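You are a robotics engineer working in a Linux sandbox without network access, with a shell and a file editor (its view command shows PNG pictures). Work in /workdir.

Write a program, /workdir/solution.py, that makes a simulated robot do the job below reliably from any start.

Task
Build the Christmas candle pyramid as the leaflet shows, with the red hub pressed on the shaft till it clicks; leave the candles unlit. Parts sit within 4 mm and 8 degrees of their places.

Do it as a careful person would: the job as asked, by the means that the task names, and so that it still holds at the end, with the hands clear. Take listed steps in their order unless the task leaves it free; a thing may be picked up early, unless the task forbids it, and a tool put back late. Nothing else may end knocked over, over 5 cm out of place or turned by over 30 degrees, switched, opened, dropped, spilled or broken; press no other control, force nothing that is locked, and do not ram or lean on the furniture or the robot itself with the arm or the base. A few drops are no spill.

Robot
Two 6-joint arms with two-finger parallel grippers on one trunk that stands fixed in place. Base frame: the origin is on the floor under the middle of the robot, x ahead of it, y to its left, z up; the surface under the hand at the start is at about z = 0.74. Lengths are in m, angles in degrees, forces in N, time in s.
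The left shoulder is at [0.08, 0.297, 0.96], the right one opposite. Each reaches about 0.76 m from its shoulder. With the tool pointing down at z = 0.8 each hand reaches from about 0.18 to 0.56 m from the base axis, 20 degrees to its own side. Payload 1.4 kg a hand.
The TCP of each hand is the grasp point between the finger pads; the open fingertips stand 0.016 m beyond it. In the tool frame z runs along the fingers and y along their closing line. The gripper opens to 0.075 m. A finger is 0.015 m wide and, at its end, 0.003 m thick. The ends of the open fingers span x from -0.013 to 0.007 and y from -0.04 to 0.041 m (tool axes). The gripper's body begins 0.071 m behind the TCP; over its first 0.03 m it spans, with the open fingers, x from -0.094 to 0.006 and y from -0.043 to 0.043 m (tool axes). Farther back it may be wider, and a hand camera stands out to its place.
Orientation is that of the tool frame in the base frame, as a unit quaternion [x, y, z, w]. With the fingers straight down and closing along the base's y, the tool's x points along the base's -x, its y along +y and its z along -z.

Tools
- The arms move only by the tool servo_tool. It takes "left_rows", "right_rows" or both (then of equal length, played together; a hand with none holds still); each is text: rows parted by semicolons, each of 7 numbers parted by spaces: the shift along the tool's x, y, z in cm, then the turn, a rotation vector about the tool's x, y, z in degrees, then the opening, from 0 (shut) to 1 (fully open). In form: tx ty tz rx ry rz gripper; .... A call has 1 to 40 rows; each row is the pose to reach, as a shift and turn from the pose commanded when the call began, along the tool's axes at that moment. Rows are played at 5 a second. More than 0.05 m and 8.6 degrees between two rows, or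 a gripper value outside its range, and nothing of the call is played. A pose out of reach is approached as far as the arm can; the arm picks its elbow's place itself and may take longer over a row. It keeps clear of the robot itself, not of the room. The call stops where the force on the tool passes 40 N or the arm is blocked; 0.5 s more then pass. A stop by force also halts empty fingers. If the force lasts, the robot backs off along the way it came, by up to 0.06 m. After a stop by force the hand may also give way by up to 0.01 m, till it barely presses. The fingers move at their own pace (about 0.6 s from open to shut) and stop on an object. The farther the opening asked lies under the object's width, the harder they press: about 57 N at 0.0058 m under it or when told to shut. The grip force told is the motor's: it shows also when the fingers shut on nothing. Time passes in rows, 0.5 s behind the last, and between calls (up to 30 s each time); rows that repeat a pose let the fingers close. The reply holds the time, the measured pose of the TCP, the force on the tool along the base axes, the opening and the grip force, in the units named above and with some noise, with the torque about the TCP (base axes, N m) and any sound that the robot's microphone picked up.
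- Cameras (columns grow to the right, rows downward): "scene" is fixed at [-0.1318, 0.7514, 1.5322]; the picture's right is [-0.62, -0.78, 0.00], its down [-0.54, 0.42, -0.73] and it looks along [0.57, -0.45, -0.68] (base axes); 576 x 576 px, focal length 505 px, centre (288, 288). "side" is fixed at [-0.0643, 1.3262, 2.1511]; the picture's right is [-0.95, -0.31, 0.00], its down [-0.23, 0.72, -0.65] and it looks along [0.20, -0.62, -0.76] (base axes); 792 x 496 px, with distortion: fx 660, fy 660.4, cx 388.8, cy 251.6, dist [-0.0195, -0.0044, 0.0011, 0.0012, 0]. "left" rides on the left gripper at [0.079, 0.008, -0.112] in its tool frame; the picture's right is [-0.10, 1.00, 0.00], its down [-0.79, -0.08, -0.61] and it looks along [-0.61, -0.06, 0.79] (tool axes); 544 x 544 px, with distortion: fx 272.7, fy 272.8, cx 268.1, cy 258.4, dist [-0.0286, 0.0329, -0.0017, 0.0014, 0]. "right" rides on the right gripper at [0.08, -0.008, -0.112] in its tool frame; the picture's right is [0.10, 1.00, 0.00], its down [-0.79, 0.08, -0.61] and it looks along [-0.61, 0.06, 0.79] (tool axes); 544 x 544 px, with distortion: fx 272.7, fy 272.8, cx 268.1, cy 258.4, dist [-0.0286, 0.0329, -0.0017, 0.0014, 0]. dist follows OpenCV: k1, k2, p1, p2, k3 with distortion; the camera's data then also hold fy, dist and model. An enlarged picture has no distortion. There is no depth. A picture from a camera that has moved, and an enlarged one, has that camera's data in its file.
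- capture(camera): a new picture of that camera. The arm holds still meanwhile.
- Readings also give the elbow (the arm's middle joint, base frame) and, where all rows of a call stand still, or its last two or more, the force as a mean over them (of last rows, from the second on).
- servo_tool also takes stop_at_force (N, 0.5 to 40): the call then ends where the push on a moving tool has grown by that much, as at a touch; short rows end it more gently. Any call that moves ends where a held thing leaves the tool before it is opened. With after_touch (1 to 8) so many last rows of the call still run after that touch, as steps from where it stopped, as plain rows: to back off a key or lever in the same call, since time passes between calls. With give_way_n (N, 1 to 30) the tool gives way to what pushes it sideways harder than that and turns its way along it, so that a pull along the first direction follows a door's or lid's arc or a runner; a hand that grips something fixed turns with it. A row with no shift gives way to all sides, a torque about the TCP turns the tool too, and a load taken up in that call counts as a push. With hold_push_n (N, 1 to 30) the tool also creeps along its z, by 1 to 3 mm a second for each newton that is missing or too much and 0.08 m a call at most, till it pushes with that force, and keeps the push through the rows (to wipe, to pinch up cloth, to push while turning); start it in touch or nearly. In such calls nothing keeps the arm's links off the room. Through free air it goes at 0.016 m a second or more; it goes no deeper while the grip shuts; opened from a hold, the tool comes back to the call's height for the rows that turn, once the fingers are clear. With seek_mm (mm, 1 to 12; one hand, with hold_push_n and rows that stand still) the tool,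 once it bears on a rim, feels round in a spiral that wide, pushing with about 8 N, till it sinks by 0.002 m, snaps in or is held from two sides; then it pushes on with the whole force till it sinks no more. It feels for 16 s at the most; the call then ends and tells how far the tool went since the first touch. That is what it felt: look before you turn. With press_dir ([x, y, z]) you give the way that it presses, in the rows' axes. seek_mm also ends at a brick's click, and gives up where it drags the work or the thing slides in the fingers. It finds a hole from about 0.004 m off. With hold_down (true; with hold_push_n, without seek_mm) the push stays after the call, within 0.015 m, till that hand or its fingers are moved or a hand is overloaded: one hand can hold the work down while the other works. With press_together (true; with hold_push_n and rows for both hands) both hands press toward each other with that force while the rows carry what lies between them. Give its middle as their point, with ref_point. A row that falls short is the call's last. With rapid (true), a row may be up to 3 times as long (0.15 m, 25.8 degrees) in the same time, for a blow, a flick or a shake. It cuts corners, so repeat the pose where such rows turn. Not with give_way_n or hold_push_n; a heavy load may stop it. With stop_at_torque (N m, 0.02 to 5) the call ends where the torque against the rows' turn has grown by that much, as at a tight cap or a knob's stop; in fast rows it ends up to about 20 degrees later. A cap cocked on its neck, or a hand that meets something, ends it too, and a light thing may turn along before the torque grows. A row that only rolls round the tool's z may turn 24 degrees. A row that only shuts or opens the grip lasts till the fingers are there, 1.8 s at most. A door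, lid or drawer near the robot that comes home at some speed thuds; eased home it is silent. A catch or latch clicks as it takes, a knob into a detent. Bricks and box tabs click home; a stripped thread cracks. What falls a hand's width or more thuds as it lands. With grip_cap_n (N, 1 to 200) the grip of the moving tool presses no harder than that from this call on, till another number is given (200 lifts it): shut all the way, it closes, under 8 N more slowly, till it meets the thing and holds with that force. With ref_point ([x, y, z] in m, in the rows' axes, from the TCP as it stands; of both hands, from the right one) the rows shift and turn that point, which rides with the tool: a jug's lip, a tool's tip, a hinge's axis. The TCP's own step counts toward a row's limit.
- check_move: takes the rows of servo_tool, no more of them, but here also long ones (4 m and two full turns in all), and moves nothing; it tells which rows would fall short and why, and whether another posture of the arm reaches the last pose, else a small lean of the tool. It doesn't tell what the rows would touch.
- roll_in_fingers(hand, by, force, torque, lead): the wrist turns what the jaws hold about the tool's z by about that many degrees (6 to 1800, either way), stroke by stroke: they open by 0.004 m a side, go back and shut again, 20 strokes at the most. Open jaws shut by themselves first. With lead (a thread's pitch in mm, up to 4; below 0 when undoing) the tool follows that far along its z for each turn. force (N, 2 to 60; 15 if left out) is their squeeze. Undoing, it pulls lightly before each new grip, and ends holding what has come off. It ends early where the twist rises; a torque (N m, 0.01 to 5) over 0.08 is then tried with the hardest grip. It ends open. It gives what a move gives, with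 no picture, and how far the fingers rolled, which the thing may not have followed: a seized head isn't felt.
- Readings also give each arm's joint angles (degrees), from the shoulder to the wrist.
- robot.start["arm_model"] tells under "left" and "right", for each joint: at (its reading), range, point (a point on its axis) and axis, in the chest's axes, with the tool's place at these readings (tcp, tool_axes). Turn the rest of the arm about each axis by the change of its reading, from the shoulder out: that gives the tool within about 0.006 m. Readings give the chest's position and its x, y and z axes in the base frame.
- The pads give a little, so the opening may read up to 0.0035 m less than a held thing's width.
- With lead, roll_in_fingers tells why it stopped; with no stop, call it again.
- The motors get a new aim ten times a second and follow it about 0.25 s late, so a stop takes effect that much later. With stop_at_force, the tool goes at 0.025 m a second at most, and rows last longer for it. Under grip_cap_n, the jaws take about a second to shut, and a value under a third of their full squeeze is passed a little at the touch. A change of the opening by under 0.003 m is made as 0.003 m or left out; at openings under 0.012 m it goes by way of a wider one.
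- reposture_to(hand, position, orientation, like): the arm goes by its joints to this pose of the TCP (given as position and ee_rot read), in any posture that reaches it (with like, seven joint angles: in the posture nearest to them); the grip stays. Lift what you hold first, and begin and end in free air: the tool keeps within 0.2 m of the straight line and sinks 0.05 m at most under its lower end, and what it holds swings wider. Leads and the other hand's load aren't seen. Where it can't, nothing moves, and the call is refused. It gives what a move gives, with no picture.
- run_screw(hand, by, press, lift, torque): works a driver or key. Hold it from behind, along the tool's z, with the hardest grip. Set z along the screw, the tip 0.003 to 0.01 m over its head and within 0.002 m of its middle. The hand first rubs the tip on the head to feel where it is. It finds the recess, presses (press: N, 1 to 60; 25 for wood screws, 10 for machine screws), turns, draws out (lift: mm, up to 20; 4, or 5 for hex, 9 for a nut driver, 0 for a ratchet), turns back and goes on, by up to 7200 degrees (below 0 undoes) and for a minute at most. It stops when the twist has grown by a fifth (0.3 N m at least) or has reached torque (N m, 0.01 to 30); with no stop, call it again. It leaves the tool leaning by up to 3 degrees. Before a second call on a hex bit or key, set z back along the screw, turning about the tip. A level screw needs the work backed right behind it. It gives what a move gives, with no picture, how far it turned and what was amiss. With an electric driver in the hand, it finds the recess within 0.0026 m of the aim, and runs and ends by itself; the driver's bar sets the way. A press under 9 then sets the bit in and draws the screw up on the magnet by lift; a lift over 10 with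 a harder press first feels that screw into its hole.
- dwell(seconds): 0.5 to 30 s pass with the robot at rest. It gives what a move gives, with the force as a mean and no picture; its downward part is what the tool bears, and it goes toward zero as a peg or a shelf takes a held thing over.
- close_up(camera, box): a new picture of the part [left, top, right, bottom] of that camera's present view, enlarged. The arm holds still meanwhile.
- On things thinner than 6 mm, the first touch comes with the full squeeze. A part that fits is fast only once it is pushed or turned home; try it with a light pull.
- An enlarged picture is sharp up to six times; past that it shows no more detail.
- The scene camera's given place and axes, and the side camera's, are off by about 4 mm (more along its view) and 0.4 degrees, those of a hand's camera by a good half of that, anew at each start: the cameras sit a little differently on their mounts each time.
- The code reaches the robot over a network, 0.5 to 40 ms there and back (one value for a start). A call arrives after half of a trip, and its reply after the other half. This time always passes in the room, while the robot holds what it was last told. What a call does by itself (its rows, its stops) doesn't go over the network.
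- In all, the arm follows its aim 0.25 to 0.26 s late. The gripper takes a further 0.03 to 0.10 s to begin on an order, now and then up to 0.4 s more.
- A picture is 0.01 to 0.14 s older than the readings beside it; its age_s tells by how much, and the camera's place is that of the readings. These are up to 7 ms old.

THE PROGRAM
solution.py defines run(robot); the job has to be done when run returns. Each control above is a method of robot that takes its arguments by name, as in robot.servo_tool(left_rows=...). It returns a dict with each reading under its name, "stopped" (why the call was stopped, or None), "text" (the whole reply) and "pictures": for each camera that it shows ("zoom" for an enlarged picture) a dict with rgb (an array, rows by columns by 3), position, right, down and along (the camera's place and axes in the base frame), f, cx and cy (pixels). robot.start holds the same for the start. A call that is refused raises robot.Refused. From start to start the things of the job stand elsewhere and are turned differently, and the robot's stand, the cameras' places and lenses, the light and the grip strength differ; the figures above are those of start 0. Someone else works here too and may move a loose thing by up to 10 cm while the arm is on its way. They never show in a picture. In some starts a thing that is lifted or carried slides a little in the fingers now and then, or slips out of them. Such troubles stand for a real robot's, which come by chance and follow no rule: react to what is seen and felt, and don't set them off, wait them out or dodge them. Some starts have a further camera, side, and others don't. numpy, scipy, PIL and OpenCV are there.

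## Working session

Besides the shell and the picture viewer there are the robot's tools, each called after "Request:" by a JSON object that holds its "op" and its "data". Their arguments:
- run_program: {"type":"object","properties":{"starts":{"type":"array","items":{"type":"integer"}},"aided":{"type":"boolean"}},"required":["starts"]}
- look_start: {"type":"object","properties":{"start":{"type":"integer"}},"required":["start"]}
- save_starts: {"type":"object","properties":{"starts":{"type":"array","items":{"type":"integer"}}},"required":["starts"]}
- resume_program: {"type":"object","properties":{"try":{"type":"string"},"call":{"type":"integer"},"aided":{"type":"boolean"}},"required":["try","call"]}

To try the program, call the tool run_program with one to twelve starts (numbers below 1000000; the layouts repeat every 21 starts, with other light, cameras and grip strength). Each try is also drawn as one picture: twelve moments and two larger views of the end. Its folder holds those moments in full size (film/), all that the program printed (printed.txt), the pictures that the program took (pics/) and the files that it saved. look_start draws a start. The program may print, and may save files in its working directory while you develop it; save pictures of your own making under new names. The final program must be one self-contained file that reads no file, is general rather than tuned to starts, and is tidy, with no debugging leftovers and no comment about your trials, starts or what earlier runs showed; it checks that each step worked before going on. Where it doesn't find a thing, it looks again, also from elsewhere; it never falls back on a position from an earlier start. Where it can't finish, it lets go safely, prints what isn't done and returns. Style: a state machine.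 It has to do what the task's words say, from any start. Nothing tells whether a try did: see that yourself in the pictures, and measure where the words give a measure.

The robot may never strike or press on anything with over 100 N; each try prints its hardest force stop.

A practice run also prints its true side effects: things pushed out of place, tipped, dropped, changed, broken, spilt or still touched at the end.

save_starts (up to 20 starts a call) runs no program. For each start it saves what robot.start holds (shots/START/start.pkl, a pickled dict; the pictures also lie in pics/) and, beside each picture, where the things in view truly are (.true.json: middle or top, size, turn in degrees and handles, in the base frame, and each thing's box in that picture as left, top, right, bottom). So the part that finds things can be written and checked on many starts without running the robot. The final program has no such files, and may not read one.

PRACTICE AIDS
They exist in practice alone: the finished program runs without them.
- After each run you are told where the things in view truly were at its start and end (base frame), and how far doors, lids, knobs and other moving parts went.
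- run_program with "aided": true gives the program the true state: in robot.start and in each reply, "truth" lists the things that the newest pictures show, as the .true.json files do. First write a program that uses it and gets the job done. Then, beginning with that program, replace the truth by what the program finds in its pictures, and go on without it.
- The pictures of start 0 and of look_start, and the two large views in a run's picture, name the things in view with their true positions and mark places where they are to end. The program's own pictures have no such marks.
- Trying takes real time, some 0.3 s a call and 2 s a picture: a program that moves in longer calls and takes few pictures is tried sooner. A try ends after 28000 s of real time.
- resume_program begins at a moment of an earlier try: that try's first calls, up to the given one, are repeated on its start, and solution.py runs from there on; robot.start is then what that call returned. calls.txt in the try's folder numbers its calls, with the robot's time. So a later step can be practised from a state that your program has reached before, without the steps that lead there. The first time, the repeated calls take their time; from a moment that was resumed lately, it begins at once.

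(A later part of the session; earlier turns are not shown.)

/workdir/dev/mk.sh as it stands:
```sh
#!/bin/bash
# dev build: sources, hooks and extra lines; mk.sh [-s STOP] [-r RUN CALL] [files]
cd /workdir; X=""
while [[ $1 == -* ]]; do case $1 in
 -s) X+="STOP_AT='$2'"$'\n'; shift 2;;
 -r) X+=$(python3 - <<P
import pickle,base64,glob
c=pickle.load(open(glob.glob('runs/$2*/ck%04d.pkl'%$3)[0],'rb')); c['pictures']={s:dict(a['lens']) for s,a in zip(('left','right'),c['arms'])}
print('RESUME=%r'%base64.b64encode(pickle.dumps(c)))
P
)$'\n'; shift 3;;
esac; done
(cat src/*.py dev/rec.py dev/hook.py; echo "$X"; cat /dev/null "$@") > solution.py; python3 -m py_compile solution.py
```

```bash
cd /workdir && cat src/d_see.py src/e_find.py
```

```text
# ---------------------------------------------------------------------------------------------
# Seeing: frames with uncertain poses are fitted so that their shapes' edges lie on the pictures'.
# ---------------------------------------------------------------------------------------------

def spread(shift, turn):
    """A pose's covariance from its deviations in millimetres and degrees, for all axes or each."""
    return np.diag(np.concatenate([np.ones(3) * shift * MM, np.ones(3) * turn * DEG]) ** 2 + 1e-12)


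class Frame:
    """A pose within a parent frame, perhaps with a shape."""

    def __init__(self, local, parent=None, shape=None):
        self.local, self.parent, self.shape = np.array(local), parent, shape

    @property
    def T(self):
        return self.local if self.parent is None else self.parent.T @ self.local

    @property
    def middle(self):
        return apply(self.T, self.shape.centre)

    def chain(self):
        return [self] + (self.parent.chain() if self.parent else [])

    def attach(self, parent):
        self.local = self.T if parent is None else inv(parent.T) @ self.T
        self.parent = parent


def camera_pose(picture):
    u, _, v = np.linalg.svd(np.column_stack([picture['right'], picture['down'], picture['along']]))
    return pose(picture['position'], u @ v)


def log_colour(rgb):
    """Brightness, warmth (red over blue) and hue (purple over green), all as logarithms."""
    return np.log(rgb + np.float32(8)) @ np.float32([(1 / 3, 1, 1), (1 / 3, 0, -2), (1 / 3, -1, 1)])


GREY = 140
CONTRAST = np.float32((1, 1.4, 1.4))
COLOUR_RANGES = np.float32([
    [(2.8, 0.4, 0.04), (5.5, 1.3, 0.42)],        # TEAK
    [(3.4, 0.3, -0.22), (5.6, 1.08, 0.0)],       # PINE
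    [(2.8, 0.75, 0.75), (5.2, 2.2, 2.2)],        # RED
    [(2.6, -0.25, -1.6), (4.7, 0.15, -0.7)],     # GREEN
    [(4.2, 0.04, -0.05), (6.0, 0.18, 0.05)],     # WHITE
    [(1.0, 0.0, -0.1), (4.5, 0.2, 0.12)],        # BLACK
    [(1.0, -0.25, -0.12), (5.5, 0.04, 0.06)],    # TRAY
    [(1.0, -1.0, -1.0), (3.9, 2.2, 2.2)],        # HOLE
    [(4.0, 0.0, -0.65), (6.0, 1.3, 0.05)],       # BRASS
    [(3.5, 0.8, -0.25), (5.4, 2.0, 0.35)]])      # ORANGE


def resemblance(logs, stuff, softness=(0.4, 0.14, 0.1)):
    """How well balanced colours suit a stuff, from 0 to 1."""
    ranges = COLOUR_RANGES[stuff]
    excess = np.maximum(np.maximum(ranges[..., 0, :] - logs, logs - ranges[..., 1, :]), 0)
    return 1 / (1 + excess ** 2 @ np.float32(softness) ** -2)


class View:
    """A picture and the frame of its camera. Pixels here are those of a lens without distortion.
    The gain, once it is known, makes the tray a neutral GREY."""

    def __init__(self, picture, camera, gain=None):
        self.camera, self.gain, self.blinds = camera, gain, []
        self.rgb = np.asarray(picture['rgb'], np.uint8)
        self.size = vec(*self.rgb.shape[1::-1])
        self.focal = vec(picture['f'], picture.get('fy', picture['f']))
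        self.middle = vec(picture['cx'], picture['cy'])
        self.dist = picture.get('dist')
        self.levels = [self.rgb]

    def keep(self, blinds):
        """Fixes the camera where it is now, with the solids that are in its way and may move on."""
        self.camera, self.blinds = Frame(self.camera.T), [Frame(solid.T, None, solid.shape) for solid in blinds]
        return self

    def shows(self, points, solids=()):
        shown = self.inside(self.pixels(points)[0], 5)
        for solid in [*self.blinds, *solids]:
            back, margin = inv(solid.T), 2 * MM if solid in self.blinds else -0.2 * MM
            shown[shown] = ~solid.shape.hides(apply(back, self.camera.T[:3, 3]), apply(back, points[shown]), margin)
        return shown

    def pixels(self, points):
        seen = apply(inv(self.camera.T), points)
        depth = np.maximum(seen[..., 2], 1e-3)
        return seen[..., :2] / depth[..., None] * self.focal + self.middle, depth

    def rays(self, pixels):
        flat = (pixels - self.middle) / self.focal
        return unit(np.concatenate([flat, np.ones(flat.shape[:-1] + (1,))], -1) @ self.camera.T[:3, :3].T)

    def on_level(self, pixels, z):
        rays, eye = self.rays(pixels), self.camera.T[:3, 3]
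        return eye + rays * ((z - eye[2]) / np.minimum(rays[..., 2:], -1e-3))

    def inside(self, pixels, border=0):
        return ((pixels > border) & (pixels < self.size - border)).all(-1)

    def distorted(self, pixels):
        if self.dist is None:
            return pixels
        k1, k2, p1, p2, k3 = self.dist
        x, y = np.moveaxis(np.clip((pixels - self.middle) / self.focal, -2, 2), -1, 0)
        r2 = x * x + y * y
        scale = 1 + r2 * (k1 + r2 * (k2 + r2 * k3))
        return np.stack([x * scale + 2 * p1 * x * y + p2 * (r2 + 2 * x * x),
                         y * scale + 2 * p2 * x * y + p1 * (r2 + 2 * y * y)], -1) * self.focal + self.middle

    def sample(self, pixels, level=0):
        """Colours at a two-dimensional array of pixels, blurred by halving the picture level times."""
        while len(self.levels) <= level:
            self.levels.append(cv2.pyrDown(self.levels[-1]))
        where = ((self.distorted(pixels) - 0.5) / 2 ** level).astype(np.float32)
        colours = cv2.remap(self.levels[level], where, None, cv2.INTER_LINEAR, borderMode=cv2.BORDER_REPLICATE)
        return np.float32(colours) if self.gain is None else colours * self.gain

    def balance(self, tray):
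        """Sets the gain from the brighter of the greyish pixels on the tray's top."""
        self.gain = None
        pixels = self.pixels(apply(tray.T, tray.shape.skin[np.abs(tray.shape.skin[:, 2]) < 0.1 * MM]))[0]
        colours = self.sample(pixels[self.inside(pixels, 5)][None])[0]
        logs = log_colour(colours)
        self.gain = GREY / np.median(colours[(norm(logs[:, 1:]) < 0.4) & (logs[:, 0] > np.percentile(logs[:, 0], 40))], 0)
        return self.gain


class Outline:
    """The points of some frames' edges that show in a view."""

    def __init__(self, view, frames, solids, spacing=5.0, most=150):
        self.view = view
        eye = view.camera.T[:3, 3]
        found = []
        for k, frame in enumerate(frames):
            T = frame.T
            local, tangent, own, other, lottery = frame.shape.outline(apply(inv(T), eye))
            point = apply(T, local)
            pixel, depth = view.pixels(point)
            step = view.pixels(point + tangent @ T[:3, :3].T * frame.shape.spacing * MM)[0] - pixel
            chance = np.where(view.inside(pixel, 5) & (depth > 0.03), norm(step) / spacing, 0)
            limit = most * (3 if frame.shape.radius > 0.1 else 1.5)
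            keep = lottery < chance * min(1, limit / max(chance.sum(), 1))
            found.append((local[keep], point[keep], unit(step[keep]), own[keep], other[keep], np.full(keep.sum(), k)))
        local, point, tangent, own, other, owner = (np.concatenate(column) for column in zip(*found))
        shown = np.ones(len(point), bool)
        for solid in [*solids, *view.blinds]:
            back = inv(solid.T)
            mine = owner == (frames.index(solid) if solid in frames else -1)
            for group, margin in ((mine, -0.25 * MM), (~mine, getattr(solid, 'blur', 0.6 * MM))):
                i = np.flatnonzero(group & shown)
                if len(i):
                    shown[i] = ~solid.shape.hides(apply(back, eye), apply(back, point[i]), margin)
        self.frames = frames
        self.local, self.tangent, self.own, self.other, self.owner = (
            column[shown] for column in (local, tangent, own, other, owner))
        self.normal = self.tangent[:, ::-1] * (-1, 1)
        self.pixel, self.depth = view.pixels(point[shown])

    def __len__(self):
        return len(self.owner)

    def points(self):
        poses = np.array([frame.T for frame in self.frames])[self.owner]
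        return np.einsum('pij,pj->pi', poses[:, :3, :3], self.local) + poses[:, :3, 3]

    def linearise(self, free):
        """How far each point has moved along its normal, and how that changes with the free frames."""
        view, points = self.view, self.points()
        pixel, depth = view.pixels(points)
        scaled = self.normal * view.focal
        slope = np.column_stack([scaled, -(self.normal * (pixel - view.middle)).sum(1)]) / depth[:, None]
        slope = slope @ view.camera.T[:3, :3].T
        jacobian = np.zeros((len(points), 6 * len(free)))
        chains, watcher = [frame.chain() for frame in self.frames], view.camera.chain()
        for k, frame in enumerate(free):
            sign = (np.array([frame in chain for chain in chains], int) - (frame in watcher))[self.owner]
            i = np.flatnonzero(sign)
            if len(i):
                axes = frame.parent.T[:3, :3] if frame.parent else np.eye(3)
                push = slope[i] * sign[i, None]
                jacobian[i, 6 * k:6 * k + 3] = push @ axes
                jacobian[i, 6 * k + 3:6 * k + 6] = np.cross(points[i] - frame.T[:3, 3], push) @ axes
        return ((pixel - self.pixel) * self.normal).sum(1), jacobian

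    def measure(self, reach):
        """Finds the three likeliest edges within reach pixels across each point."""
        level = int(np.clip(math.ceil(math.log2(max(reach, 1) / 14)), 0, 3))
        self.reach, self.stride = reach, 2 ** level
        stride = self.stride
        half = math.ceil(reach / stride) + 3
        line = self.pixel[:, None] + np.arange(-half, half + 1)[:, None] * stride * self.normal[:, None]
        before, middle, after = (self.view.sample(line + k * stride * self.tangent[:, None], level)
                                 for k in (-1.5, 0, 1.5))
        colour = (before + middle + after) / 3
        slope = norm(colour[:, 2:] - colour[:, :-2])
        sideways = norm(after - before)[:, 2:-2] * (2 / 3)
        left, peak, right = slope[:, :-2], slope[:, 1:-1], slope[:, 2:]
        logs = log_colour(colour)
        inner, outer = logs[:, :-4], logs[:, 4:]
        contrast = norm((outer - inner) * CONTRAST)
        score = contrast ** 2 / (contrast ** 2 + 0.15 ** 2) * peak ** 2 / (peak ** 2 + 4 * sideways ** 2 + 25)
        own, other = self.own[:, None], self.other[:, None]
        score *= np.where(own == HOLE, np.clip((outer[..., 0] - inner[..., 0]) / 0.2, 0.1, 1), 1)
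        if self.view.gain is not None:
            beyond = resemblance(outer, np.where(other < 0, own, other))
            score *= np.where(own == HOLE, 1, resemblance(inner, own)) * np.where(other >= 0, beyond, 1 - 0.35 * beyond * (own != TRAY))
        score *= (peak > left) & (peak >= right) & self.view.inside(line[:, 2:-2], 2 * stride)
        offset = np.arange(2 - half, half - 1) + (right - left) / np.maximum(2 * (2 * peak - left - right), 1e-6)
        best = np.argsort(-score, 1)[:, :3]
        self.score = np.take_along_axis(score, best, 1)
        self.offset = np.where(self.score > 0, np.take_along_axis(offset, best, 1), 0) * stride


class Fit:
    """Moves the free frames (a dict of each to its covariance) to match the views, pass by pass.
    Each pass looks for edges within its reach, in millimetres."""

    def __init__(self, views, frames, solids, free, reaches=(4, 1.5), most=150):
        self.free, self.rng = list(free), np.random.default_rng(0)
        priors = [frame.local.copy() for frame in self.free]
        self.information = np.zeros((6 * len(free),) * 2)
        for k, frame in enumerate(self.free):
            self.information[6 * k:6 * k + 6, 6 * k:6 * k + 6] = np.linalg.inv(free[frame])
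        self.covariance = np.linalg.inv(self.information)
        for reach in reaches:
            self.outlines = [o for o in (Outline(view, frames, solids, most=most) for view in views) if len(o)]
            if not self.outlines:
                break
            for o in self.outlines:
                o.measure(max(3.0, reach * MM * o.view.focal[0] / np.median(o.depth)))
            self.gather(frames)
            for shares in ((0.5, 0.35, 0.25, 0.18), (0.12, 0.12)):
                moved, jacobian = (np.concatenate(c) for c in zip(*(o.linearise(self.free) for o in self.outlines)))
                wish = np.concatenate([gap(frame.local, prior) for frame, prior in zip(self.free, priors)])
                miss, step = self.offset - moved[:, None], np.zeros(len(wish))
                if reach > 2 and len(shares) > 2:
                    for k in range(0, len(wish), 6):
                        step[k:k + 6] = self.explore(jacobian[:, k:k + 6], miss - (jacobian @ step)[:, None],
                                                     self.information[k:k + 6, k:k + 6], wish[k:k + 6])
                    shares = shares[2:]
                steps, stiffness = self.descend(step[None], slice(None), jacobian, miss, self.information, wish, shares)
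                self.covariance = np.linalg.inv(stiffness[0])
                for frame, step in zip(self.free, steps.reshape(-1, 6)):
                    frame.local = nudged(frame.local, step)
            miss = (miss - (jacobian @ steps[0])[:, None]) / np.maximum(1.2 * self.stride, reach / 4 * self.scale)[:, None]
            self.marks = (self.score * np.exp(-0.5 * miss ** 2)).max(1)
        self.frames = frames

    def gather(self, frames):
        """Pools the outlines' measurements. The errors of a shape don't average out over its points."""
        self.offset, self.score, self.owner = (np.concatenate([getattr(o, name) for o in self.outlines])
                                               for name in ('offset', 'score', 'owner'))
        self.reach, self.stride = (np.concatenate([np.full(len(o), getattr(o, name)) for o in self.outlines])
                                   for name in ('reach', 'stride'))
        self.scale = np.concatenate([o.view.focal[0] * MM / o.depth for o in self.outlines])
        worth = np.array([40 if frame.shape.radius > 0.1 else 20 for frame in frames])
        self.crowd = np.maximum(np.bincount(self.owner, minlength=len(frames)) / worth, 1)[self.owner]

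    def likelihood(self, rows, miss, share):
        width = np.maximum(0.8 * self.stride[rows], self.reach[rows] * share)
        return self.score[rows] * np.exp(-0.5 * (miss / width[:, None]) ** 2), width

    def descend(self, steps, rows, jacobian, miss, information, wish, shares):
        """Improves several steps at once, trusting the edges within ever smaller shares of the reach."""
        for share in shares:
            belief, width = self.likelihood(rows, miss - (steps @ jacobian.T)[..., None], share)
            noise = (1.5 * width) ** 2 + (0.3 * self.scale[rows]) ** 2 * self.crowd[rows]
            belief /= (belief.sum(-1, keepdims=True) + 0.08) * noise[:, None]
            stiffness = information + (jacobian.T * belief.sum(-1)[:, None]) @ jacobian
            pull = information @ wish + (belief * miss).sum(-1) @ jacobian
            steps = np.linalg.solve(stiffness, pull[..., None])[..., 0]
        return steps, stiffness

    def explore(self, jacobian, miss, information, wish, count=40):
< truncated lines 283-295 >
...s - (steps @ jacobian.T)[..., None], 0.1)[0].sum(-1)
        strain = np.einsum('hi,ij,hj->h', steps - wish, information, steps - wish)
        return steps[(np.log(belief + 0.08).sum(1) * min(1, 80 / len(rows)) - 6 * np.log1p(strain / 12)).argmax()]

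    def support(self, frame=None):
        """The share of the frame's visible edge points that found an edge, and their number."""
        if not self.outlines:
            return 0.0, 0
        marks = self.marks if frame is None else self.marks[self.owner == self.frames.index(frame)]
        return (marks > 0.25).sum() / max(len(marks), 1), len(marks)

    def spread(self, frame):
        k = 6 * self.free.index(frame)
        return self.covariance[k:k + 6, k:k + 6]


# ---------------------------------------------------------------------------------------------
# Searching: where a picture was taken from, and where things lie, without a close guess.
# ---------------------------------------------------------------------------------------------

SPINS = wrap(np.arange(180) * 2 * DEG)


def edge_field(colour):
    """Edges as complex numbers of size up to 1, at twice the angle of their normal."""
    logs = log_colour(colour) * CONTRAST
    slope = cv2.Sobel(logs, -1, 1, 0, scale=0.25) + 1j * cv2.Sobel(logs, -1, 0, 1, scale=0.25)
    return (slope ** 2).sum(-1) / ((np.abs(slope) ** 2).sum(-1) + 0.15 ** 2)


def camera_guesses(view, frames, count=6):
    """Poses of the camera from which the flat parts of the frames would look most like the picture.
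    It may be shifted by 0.2 m and turned by 8 degrees from where it is believed to be."""
    step, cells = 4 * MM, (256, 384)
    believed = view.camera.T
    eye = believed[:3, 3]
    spots, turns = [], []
    for frame in frames:
        local, tangent = frame.shape.outline(apply(inv(frame.T), eye))[:2]
        points, tangent = apply(frame.T, local), tangent @ frame.T[:3, :3].T
        keep = (points[:, 2] < 25 * MM) & (np.abs(tangent[:, 2]) < 0.1)
        spots.append((eye + (points - eye) * (eye[2] / (eye[2] - points[:, 2:])))[keep] - eye * (1, 1, 0))
        turns.append(-(tangent[keep, 1] + 1j * tangent[keep, 0]) ** 2 * frame.shape.spacing)
    spots, turns = np.vstack(spots), np.concatenate(turns)
    waves = np.meshgrid(*(scipy.fft.fftfreq(n) for n in cells), indexing='ij')
    blur = np.exp(-2 * math.pi ** 2 * (waves[0] ** 2 + waves[1] ** 2))
    yaws, templates = np.arange(-8, 9, 2) * DEG, []
    for yaw in yaws:
        template = np.zeros(cells, complex)
        index = np.round(spots @ rz(yaw).T / step).astype(int)
        np.add.at(template, (index[:, 0] % cells[0], index[:, 1] % cells[1]), turns * np.exp(-2j * yaw))
        templates.append(np.complex64(np.conj(scipy.fft.fft2(template)) * blur))
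    offsets = np.stack([*np.meshgrid(*((np.arange(n) - n // 2) * step for n in cells), indexing='ij'),
                        np.zeros(cells)], -1)
    plausible_shift = norm(offsets) < 0.2
    found = []
    for tilt in itertools.product(np.arange(-7.5, 8, 2.5) * DEG, repeat=2):
        camera = turned(believed, rot([*tilt, 0]), eye)
        pixels, depth = view.pixels(apply(believed @ inv(camera), offsets + eye * (1, 1, 0)))
        field = edge_field(view.sample(pixels, 1)) * (view.inside(pixels, 4) & (depth > 0.03))
        spectrum = scipy.fft.fft2(np.complex64(field))
        for yaw, template in zip(yaws, templates):
            match = scipy.fft.ifft2(spectrum * template).real * plausible_shift
            best = np.unravel_index(match.argmax(), cells)
            found.append((match[best], shifted(turned(camera, rz(-yaw), eye), -offsets[best] @ rz(yaw))))
    return [camera for _, camera in sorted(found, key=lambda item: -item[0])[:count]]


class Volume:
    """Values on a grid that fills a box."""

    def __init__(self, low, high, step):
        axes = [np.arange(*span, dtype=np.float32) for span in zip(low, high, step)]
        self.low, self.step, self.size = np.float32(low), np.float32(step), [len(axis) for axis in axes]
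        self.cells = np.stack(np.meshgrid(*axes, indexing='ij'), -1).reshape(-1, 3)

    def index(self, points):
        index = ((points - self.low) / self.step + 0.5).astype(np.int32)
        return np.ravel_multi_index(np.moveaxis(index, -1, 0), self.size, mode='clip')

    def draw(self, chance, count, rng):
        chance = np.float64(chance) * (self.cells[:, 0] > TABLE_EDGE - 20 * MM) + 1e-12
        return rng.choice(len(chance), count, p=chance / chance.sum())


class Evidence:
    """How far some views agree on each stuff in each cell of a box, and on level edges of pine near its floor."""

    def __init__(self, views, low, high):
        self.box = Volume((*low, -16 * MM), (*high, 130 * MM), vec(4, 4, 4) * MM)
        self.floor = Volume((*low, -9 * MM), (*high, 48 * MM), vec(2, 2, 4) * MM)
        shares = np.zeros((len(self.box.cells), BLACK + 2), np.float32)
        edges = np.zeros((*self.floor.size, 2), np.complex64)
        for view in views:
            maps = self.maps(view)
            shares += self.lookup(view, maps, self.box.cells)[1]
            for k, level in enumerate(np.moveaxis(self.floor.cells.reshape(*self.floor.size, 3), 2, 0)):
                pixels, found = self.lookup(view, maps[..., [PINE, -1]], level)
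                edges[..., k, 0] += edge_field(view.sample(pixels)) * cv2.dilate(found[..., 0], np.ones((3, 3)))
                edges[..., k, 1] += found[..., 1]
        self.shares = (shares[:, :-1] / (shares[:, -1:] + 1)).T.copy()
        self.edges = (edges[..., 0] / (edges[..., 1] + 1)).ravel()

    @staticmethod
    def maps(view):
        """At half the picture's size: a map for each stuff, and one of where the hand isn't in the way."""
        pixels = np.stack(np.meshgrid(*(np.arange(1, n + 1, 2.0) for n in view.size)), -1)
        logs = log_colour(view.sample(pixels, 1))
        maps = [resemblance(logs, stuff, (0.2, 0.025, 0.03)) for stuff in range(BLACK + 1)]
        maps[PINE] *= np.clip((logs[..., 1] + 0.22 * (logs[..., 0] - 5)) / 0.7, 0, 1) ** 2
        coarse = pixels[2::4, 2::4]
        shown = view.shows(view.camera.T[:3, 3] + view.rays(coarse.reshape(-1, 2)) * 0.25).reshape(coarse.shape[:2])
        shown = cv2.resize(np.float32(shown), pixels.shape[1::-1])
        return np.stack(maps + [np.ones_like(shown)], -1) * shown[..., None]

    @staticmethod
    def lookup(view, maps, points):
        """The points' pixels and what the maps hold there, weighted by how near and how steep the view is."""
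        pixels, depth = view.pixels(points)
        column, row = np.moveaxis((np.clip(pixels, 0, view.size - 1) / 2).astype(int), -1, 0)
        rays = points - np.float32(view.camera.T[:3, 3])
        weight = rays[..., 2] ** 2 / (rays ** 2).sum(-1) ** 2 * (view.inside(pixels, 4) & (depth > 0.05))
        return pixels, maps[row, column] * weight[..., None]

    def explain(self, frame):
        """Strikes out what a solid accounts for."""
        near = np.flatnonzero(norm(self.box.cells - np.float32(frame.middle)) < frame.shape.radius + FAR)
        near = near[frame.shape.distance(apply(np.float32(inv(frame.T)), self.box.cells[near])) < 8 * MM]
        self.shares[np.ix_(list(set(frame.shape.stuffs) - {None}), near)] *= 0.3

    def guesses(self, shape, rolls, rng):
        """Likely poses of a shape, the best first. It stands (roll 0) or lies, rolled about its x by one of rolls.
        A turned shape is found by its colours, a flat one also by its edges."""
        points, stuff, weight = probes(shape, rng)
        flat = shape.flat

        def poses(rows):
            axes = rz(rows[:, 3]) @ ry(rows[:, 4]) @ rx(rows[:, 5])
            return pose(rows[:, :3] - axes @ shape.centre, axes)

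        def rate(rows):
            T = np.float32(poses(rows))
            lowest = (T[:, 2, :3] @ shape.corners.T).min(1) + T[:, 2, 3]
            adrift = (np.maximum(np.abs(lowest - 6 * MM) - 16 * MM, 0) + np.maximum(TABLE_EDGE - rows[:, 0], 0)
                      + np.clip(lowest - 3 * MM, 0, 9 * MM) * (rows[:, 5] == 0) / 2)
            score = self.shares[stuff, self.box.index(apply(T, points))] @ weight - adrift / (30 * MM)
            if not flat:
                return score
            along = (T[:, 1, :3] + 1j * T[:, 0, :3]) @ np.float32(rims[:, 3:6].T)
            return 0.3 * score - 2 * (self.edges[self.floor.index(apply(T, np.float32(rims[:, :3])))] * along.conj() ** 2).real.mean(1)

        count = 200000 if flat else 40000
        rows = np.zeros((count, 6))
        rows[:, 3], rows[:, 5] = rng.uniform(0, 2 * math.pi, count), rng.choice(rolls, count)
        if flat:
            rims = shape.edges[(shape.edges[:, 0] > 50 * MM) | (rng.random(len(shape.edges)) < 0.4)]
            rims = rims[rng.choice(len(rims), 60, replace=False)]
            cells, anchors = self.floor.draw(np.abs(self.edges) ** 3, count, rng), rims[rng.integers(len(rims), size=count)]
            along = (rx(rows[:, 5]) @ anchors[:, 3:6, None])[..., 0]
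            rows[:, 3] = -np.angle(self.edges[cells]) / 2 - np.arctan2(along[:, 1], along[:, 0]) + math.pi * rng.integers(2, size=count)
            rows[:, :3], rows[:, 4], anchors = self.floor.cells[cells], rng.normal(0, 0.15, count), anchors[:, :3]
        else:
            main = np.bincount(stuff).argmax()
            rows[:, :3] = self.box.cells[self.box.draw(self.shares[main] ** 4, count, rng)]
            anchors = rng.choice(points[(weight > 0) & (stuff == main)], count)
        rows[:, :3] -= (poses(rows)[:, :3, :3] @ (anchors - shape.centre)[..., None])[..., 0]
        for width in (1, 0.8, 0.6, 0.4, 0.3, 0.2, 0.15):
            score = np.concatenate([rate(some) for some in np.array_split(rows, 1 + len(rows) // 4000)])
            order = np.argsort(-score)
            bins = np.round(rows[order] / (0.04, 0.04, 1, math.pi / 2, 9, math.pi / 2)) % (99, 99, 1, 4, 1, 4) @ (1, 100, 0, 1e4, 0, 1e5)
            best = order[np.sort(np.unique(bins, return_index=True)[1])[:int(100 + 250 * width) * 2]]
            found, lying = list(zip(score[best], poses(rows[best]))), rows[best, 5:] != 0
            steps = rng.normal(0, width, (24, len(best), 6)) * (vec(3, 3, 3, 50, 70, 200) if flat else vec(6, 6, 6, 250, 150, 250)) / 1000
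            steps[..., 4:] *= lying
            steps[0] = 0
            rows = (rows[best] + steps).reshape(-1, 6)
        return found


def probes(shape, rng, count=50):
    """Points in the shape and just around it, the stuff there or nearby, and weights that tell the two apart."""
    points = shape.skin[rng.integers(len(shape.skin), size=1500)] + rng.normal(0, 4 * MM, (1500, 3))
    points = points[points[:, 2] < 125 * MM]
    depth = (np.einsum('cfd,pd->pcf', shape.planes[..., :3], points) - shape.planes[..., 3]).max(2)
    inner, outer = (np.flatnonzero(where)[:count] for where in (depth.min(1) < 0, depth.min(1) > 4.5 * MM))
    chosen = np.concatenate([inner, outer])
    weight = np.concatenate([np.full(len(inner), 1 / len(inner)), np.full(len(outer), -0.8 / len(outer))])
    return np.float32(points[chosen]), np.array(shape.stuffs)[depth.argmin(1)[chosen]], weight


def best_views(views, frame, count):
    """The sharpest views of a frame, no two from the same place."""
    points, chosen = apply(frame.T, frame.shape.corners[::3]), {}
    sharpness = [view.shows(points).mean() ** 2 * view.focal[0] / np.median(norm(points - view.camera.T[:3, 3])) for view in views]
    for k in np.argsort(sharpness)[::-1]:
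        if sharpness[k] > 0 and len(chosen) < count:
            chosen.setdefault(views[k].camera.T.tobytes(), views[k])
    return list(chosen.values())


def spin_scores(T, spots, views, solids):
    """How well some spots of colour, in the frame T, match the views at each of the SPINS about its z."""
    places, stuff = (np.array(column) for column in zip(*spots))
    points = apply(T @ pose(rotation=rz(SPINS)), places)
    score = np.zeros(len(SPINS))
    for view in views:
        shown = view.shows(points.reshape(-1, 3), solids).reshape(points.shape[:2])
        match = resemblance(log_colour(view.sample(view.pixels(points)[0])), stuff, (0.3, 0.1, 0.1))
        score += ((match - 0.3) * shown).sum(1)
    return (score + np.roll(score, 1) + np.roll(score, -1)) / 3


def respin(frame, scores):
    """Turns a frame about its z to the best of the SPINS. Returns the scores as seen from there."""
    best = np.argmax(scores - 0.02 * np.abs(SPINS))
    frame.local = frame.local @ pose(rotation=rz(SPINS[best]))
    return np.roll(scores, -best)


def overlap(a, b, depth=2.5 * MM):
    return a.shape.distance(apply(inv(a.T) @ b.T, b.shape.skin[::3])).min() < -depth or (
        a.shape is b.shape and norm(a.middle - b.middle) < 12 * MM)


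def refine(frame, views, solids, doubt, reaches):
    """Fits a frame to views that were kept. Returns the share of its edges that they bear out, and their merit."""
    upright = frame.T[2, 2] > 0.9995 and not frame.shape.flat
    centre = Frame(frame.T @ pose(frame.shape.centre))
    frame.attach(centre)
    free = {centre: spread(doubt, vec(0.05, 0.05, 2) * doubt if upright else 2 * doubt)}
    if frame.shape.spots:
        Fit(views, [frame], solids + [frame], free, reaches[:2])
        respin(frame, spin_scores(frame.T, frame.shape.spots, views, solids + [frame]))
        reaches = reaches[1:]
    share, count = Fit(views, [frame], solids + [frame], free, reaches).support()
    frame.attach(None)
    return share * min(1, count / 120), (share - 0.55) * math.sqrt(count) - 0.5 * (frame.T[2, 2] < -0.6)


def twins(frame):
    """A flat part has nearly the same outline when it is turned over."""
    if not frame.shape.flat:
        return [frame]
    axis = np.median(frame.shape.skin, axis=0)
    return [frame, Frame(frame.T @ turned(pose(), rx(math.pi), axis), None, frame.shape)]


def detect(kind, count, views, guesses, solids):
    """Up to count frames with the kind's shape that the views bear out and that lie in none of the solids."""
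    tried, found = [], []
    for score, T in guesses:
        frame = Frame(T, None, kind.shape)
        if score > 0.15 and len(tried) < kind.tries and sum(norm(frame.middle - other.middle) < 22 * MM for other in tried) < 3 and not any(
                overlap(frame, other, 6 * MM) for other in solids[1:]):
            tried.append(frame)
    marks = [refine(frame, best_views(views, frame, 3), solids, 4, (9, 6, 3)) for frame in tried]
    for (share, _), frame in sorted(zip(marks, tried), key=lambda item: -item[0][1]):
        if share > 0.3 and len(found) < count and not any(overlap(frame, other) for other in found + solids[1:]):
            chosen = best_views(views, frame, 5)
            (share, _), frame = max(((refine(twin, chosen, solids + found, 2, (5, 4, 3)), twin) for twin in twins(frame)),
                                    key=lambda item: item[0][1])
            frame.share = share
            if share > 0.48:
                found.append(frame)
    return found
```

View /workdir/start0/pics/000_scene.png

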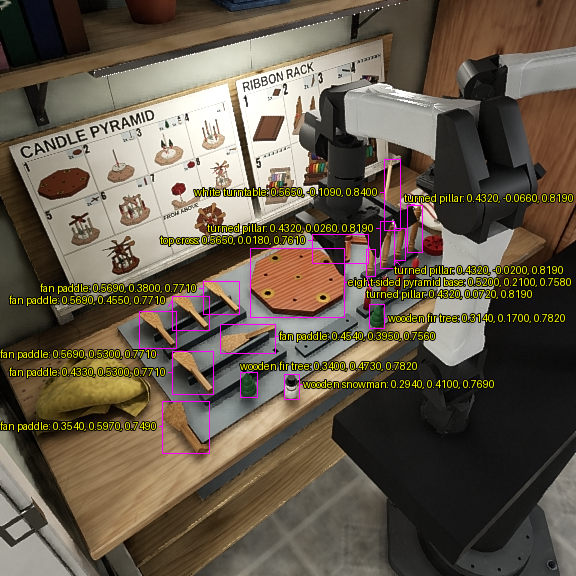

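```bash
cd /workdir && dev/mk.sh -s turntable && cat dev/base.py dev/truths.py dev/rec.py && ls runs | tail -30 && du -sh runs && df -h . | tail -1
```

```text
import sys,os; sys.path.insert(0,'/workdir/dev')
for _f in sorted(os.listdir('/workdir/src')):
    if _f.endswith('.py'): exec(compile(open('/workdir/src/'+_f).read(),_f,'exec'))
from logs import *
np.set_printoptions(precision=2,suppress=True,linewidth=190)
def save(f,im): cv2.imwrite(f,np.ascontiguousarray(im[:,:,::-1]))
def read_pose(r,h): return pose(r[h+'_position'],Rotation.from_quat(r[h+'_ee_rot']).as_matrix())
def overlay(view,frames,solids=None,scale=1,fit=None,size=None):
    if size: scale=size/view.rgb.shape[1]
    im=cv2.resize(view.rgb,None,fx=scale,fy=scale,interpolation=cv2.INTER_CUBIC if scale>=1 else cv2.INTER_AREA)
    if fit:
        for o,sup in zip(fit.outlines,np.split(getattr(fit,'marks',np.zeros(0)),np.cumsum([len(o) for o in fit.outlines])[:-1])):
            if o.view is view:
                px=view.distorted(view.pixels(o.points())[0])*scale
                for p,s in zip(px,sup): cv2.circle(im,tuple(np.int32((p-.5)*16)),10,(0,255,0) if s>.25 else (255,0,255),-1,cv2.LINE_AA,4)
    elif frames:
        o=Outline(view,frames,solids or frames,spacing=4/scale,most=2000)
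        for p in view.distorted(o.pixel)*scale: cv2.circle(im,tuple(np.int32((p-.5)*16)),8,(0,255,255),-1,cv2.LINE_AA,4)
    return im
def grid(ims,cols):
    h=max(i.shape[0] for i in ims); w=max(i.shape[1] for i in ims)
    out=np.zeros((h*((len(ims)+cols-1)//cols),w*cols,3),np.uint8)
    for k,i in enumerate(ims): out[h*(k//cols):h*(k//cols)+i.shape[0],w*(k%cols):w*(k%cols)+i.shape[1]]=i
    return out
import json,glob,sys
def things(s):
    out=[]
    for f in glob.glob(f'/workdir/shots/{s}/pics/*.true.json'):
        for t in json.load(open(f))['things']:
            if not any(o['name']==t['name'] and o['centre']==t['centre'] for o in out): out.append(t)
    return sorted(out,key=lambda t:(t['name'],t['centre']))
if __name__=='__main__':
    for s in sys.argv[1:]:
        print('start',s)
        for t in things(s): print('  ',t['name'],t['centre'],t['size'],t['yaw'],t['tilt'],t['foot_top_z'], {k:v for k,v in t.items() if k not in('name','centre','size','yaw','tilt','foot_top_z','box')} or '')
import pickle as _pk
class Rec:
    """dev: wraps the robot, logs every call"""
    def __init__(s,robot):
        s._r=robot; s.start=robot.start; s.Refused=robot.Refused; s.n=0; s.k=0
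        s._f=open('log.pkl','wb'); s._put('start',{},robot.start,0)
    def _put(s,name,kw,r,dt):
        o={k:v for k,v in r.items() if k!='pictures'}
        o['pictures']={c:{k:v for k,v in p.items() if k!='rgb'} for c,p in r['pictures'].items()}
        if r['pictures'] and name!='start': s.k+=1
        _pk.dump(dict(name=name,kw=kw,r=o,pic=s.k,n=s.n,dt=dt),s._f); s._f.flush()
    def note(s,tag,**kw):
        _pk.dump(dict(name='note',tag=tag,kw=kw,n=s.n,pic=s.k),s._f); s._f.flush()
    def __getattr__(s,name):
        def f(**kw):
            t=time.time(); r=getattr(s._r,name)(**kw); s.n+=1
            s._put(name,kw,r,time.time()-t); return r
        return f
017_start1
017_start10
017_start11
017_start13
017_start15
017_start16
017_start19
017_start20
017_start7
018_start10
018_start20
019_start10
019_start20
020_start0
020_start6
021_start6
022_start6
023_start6
024_start6
025_start6
026_start1
026_start10
026_start11
026_start2
026_start3
026_start4
026_start5
026_start7
026_start8
026_start9
997M	runs
/dev/vda        252G  2.7G   79G   4% /
```

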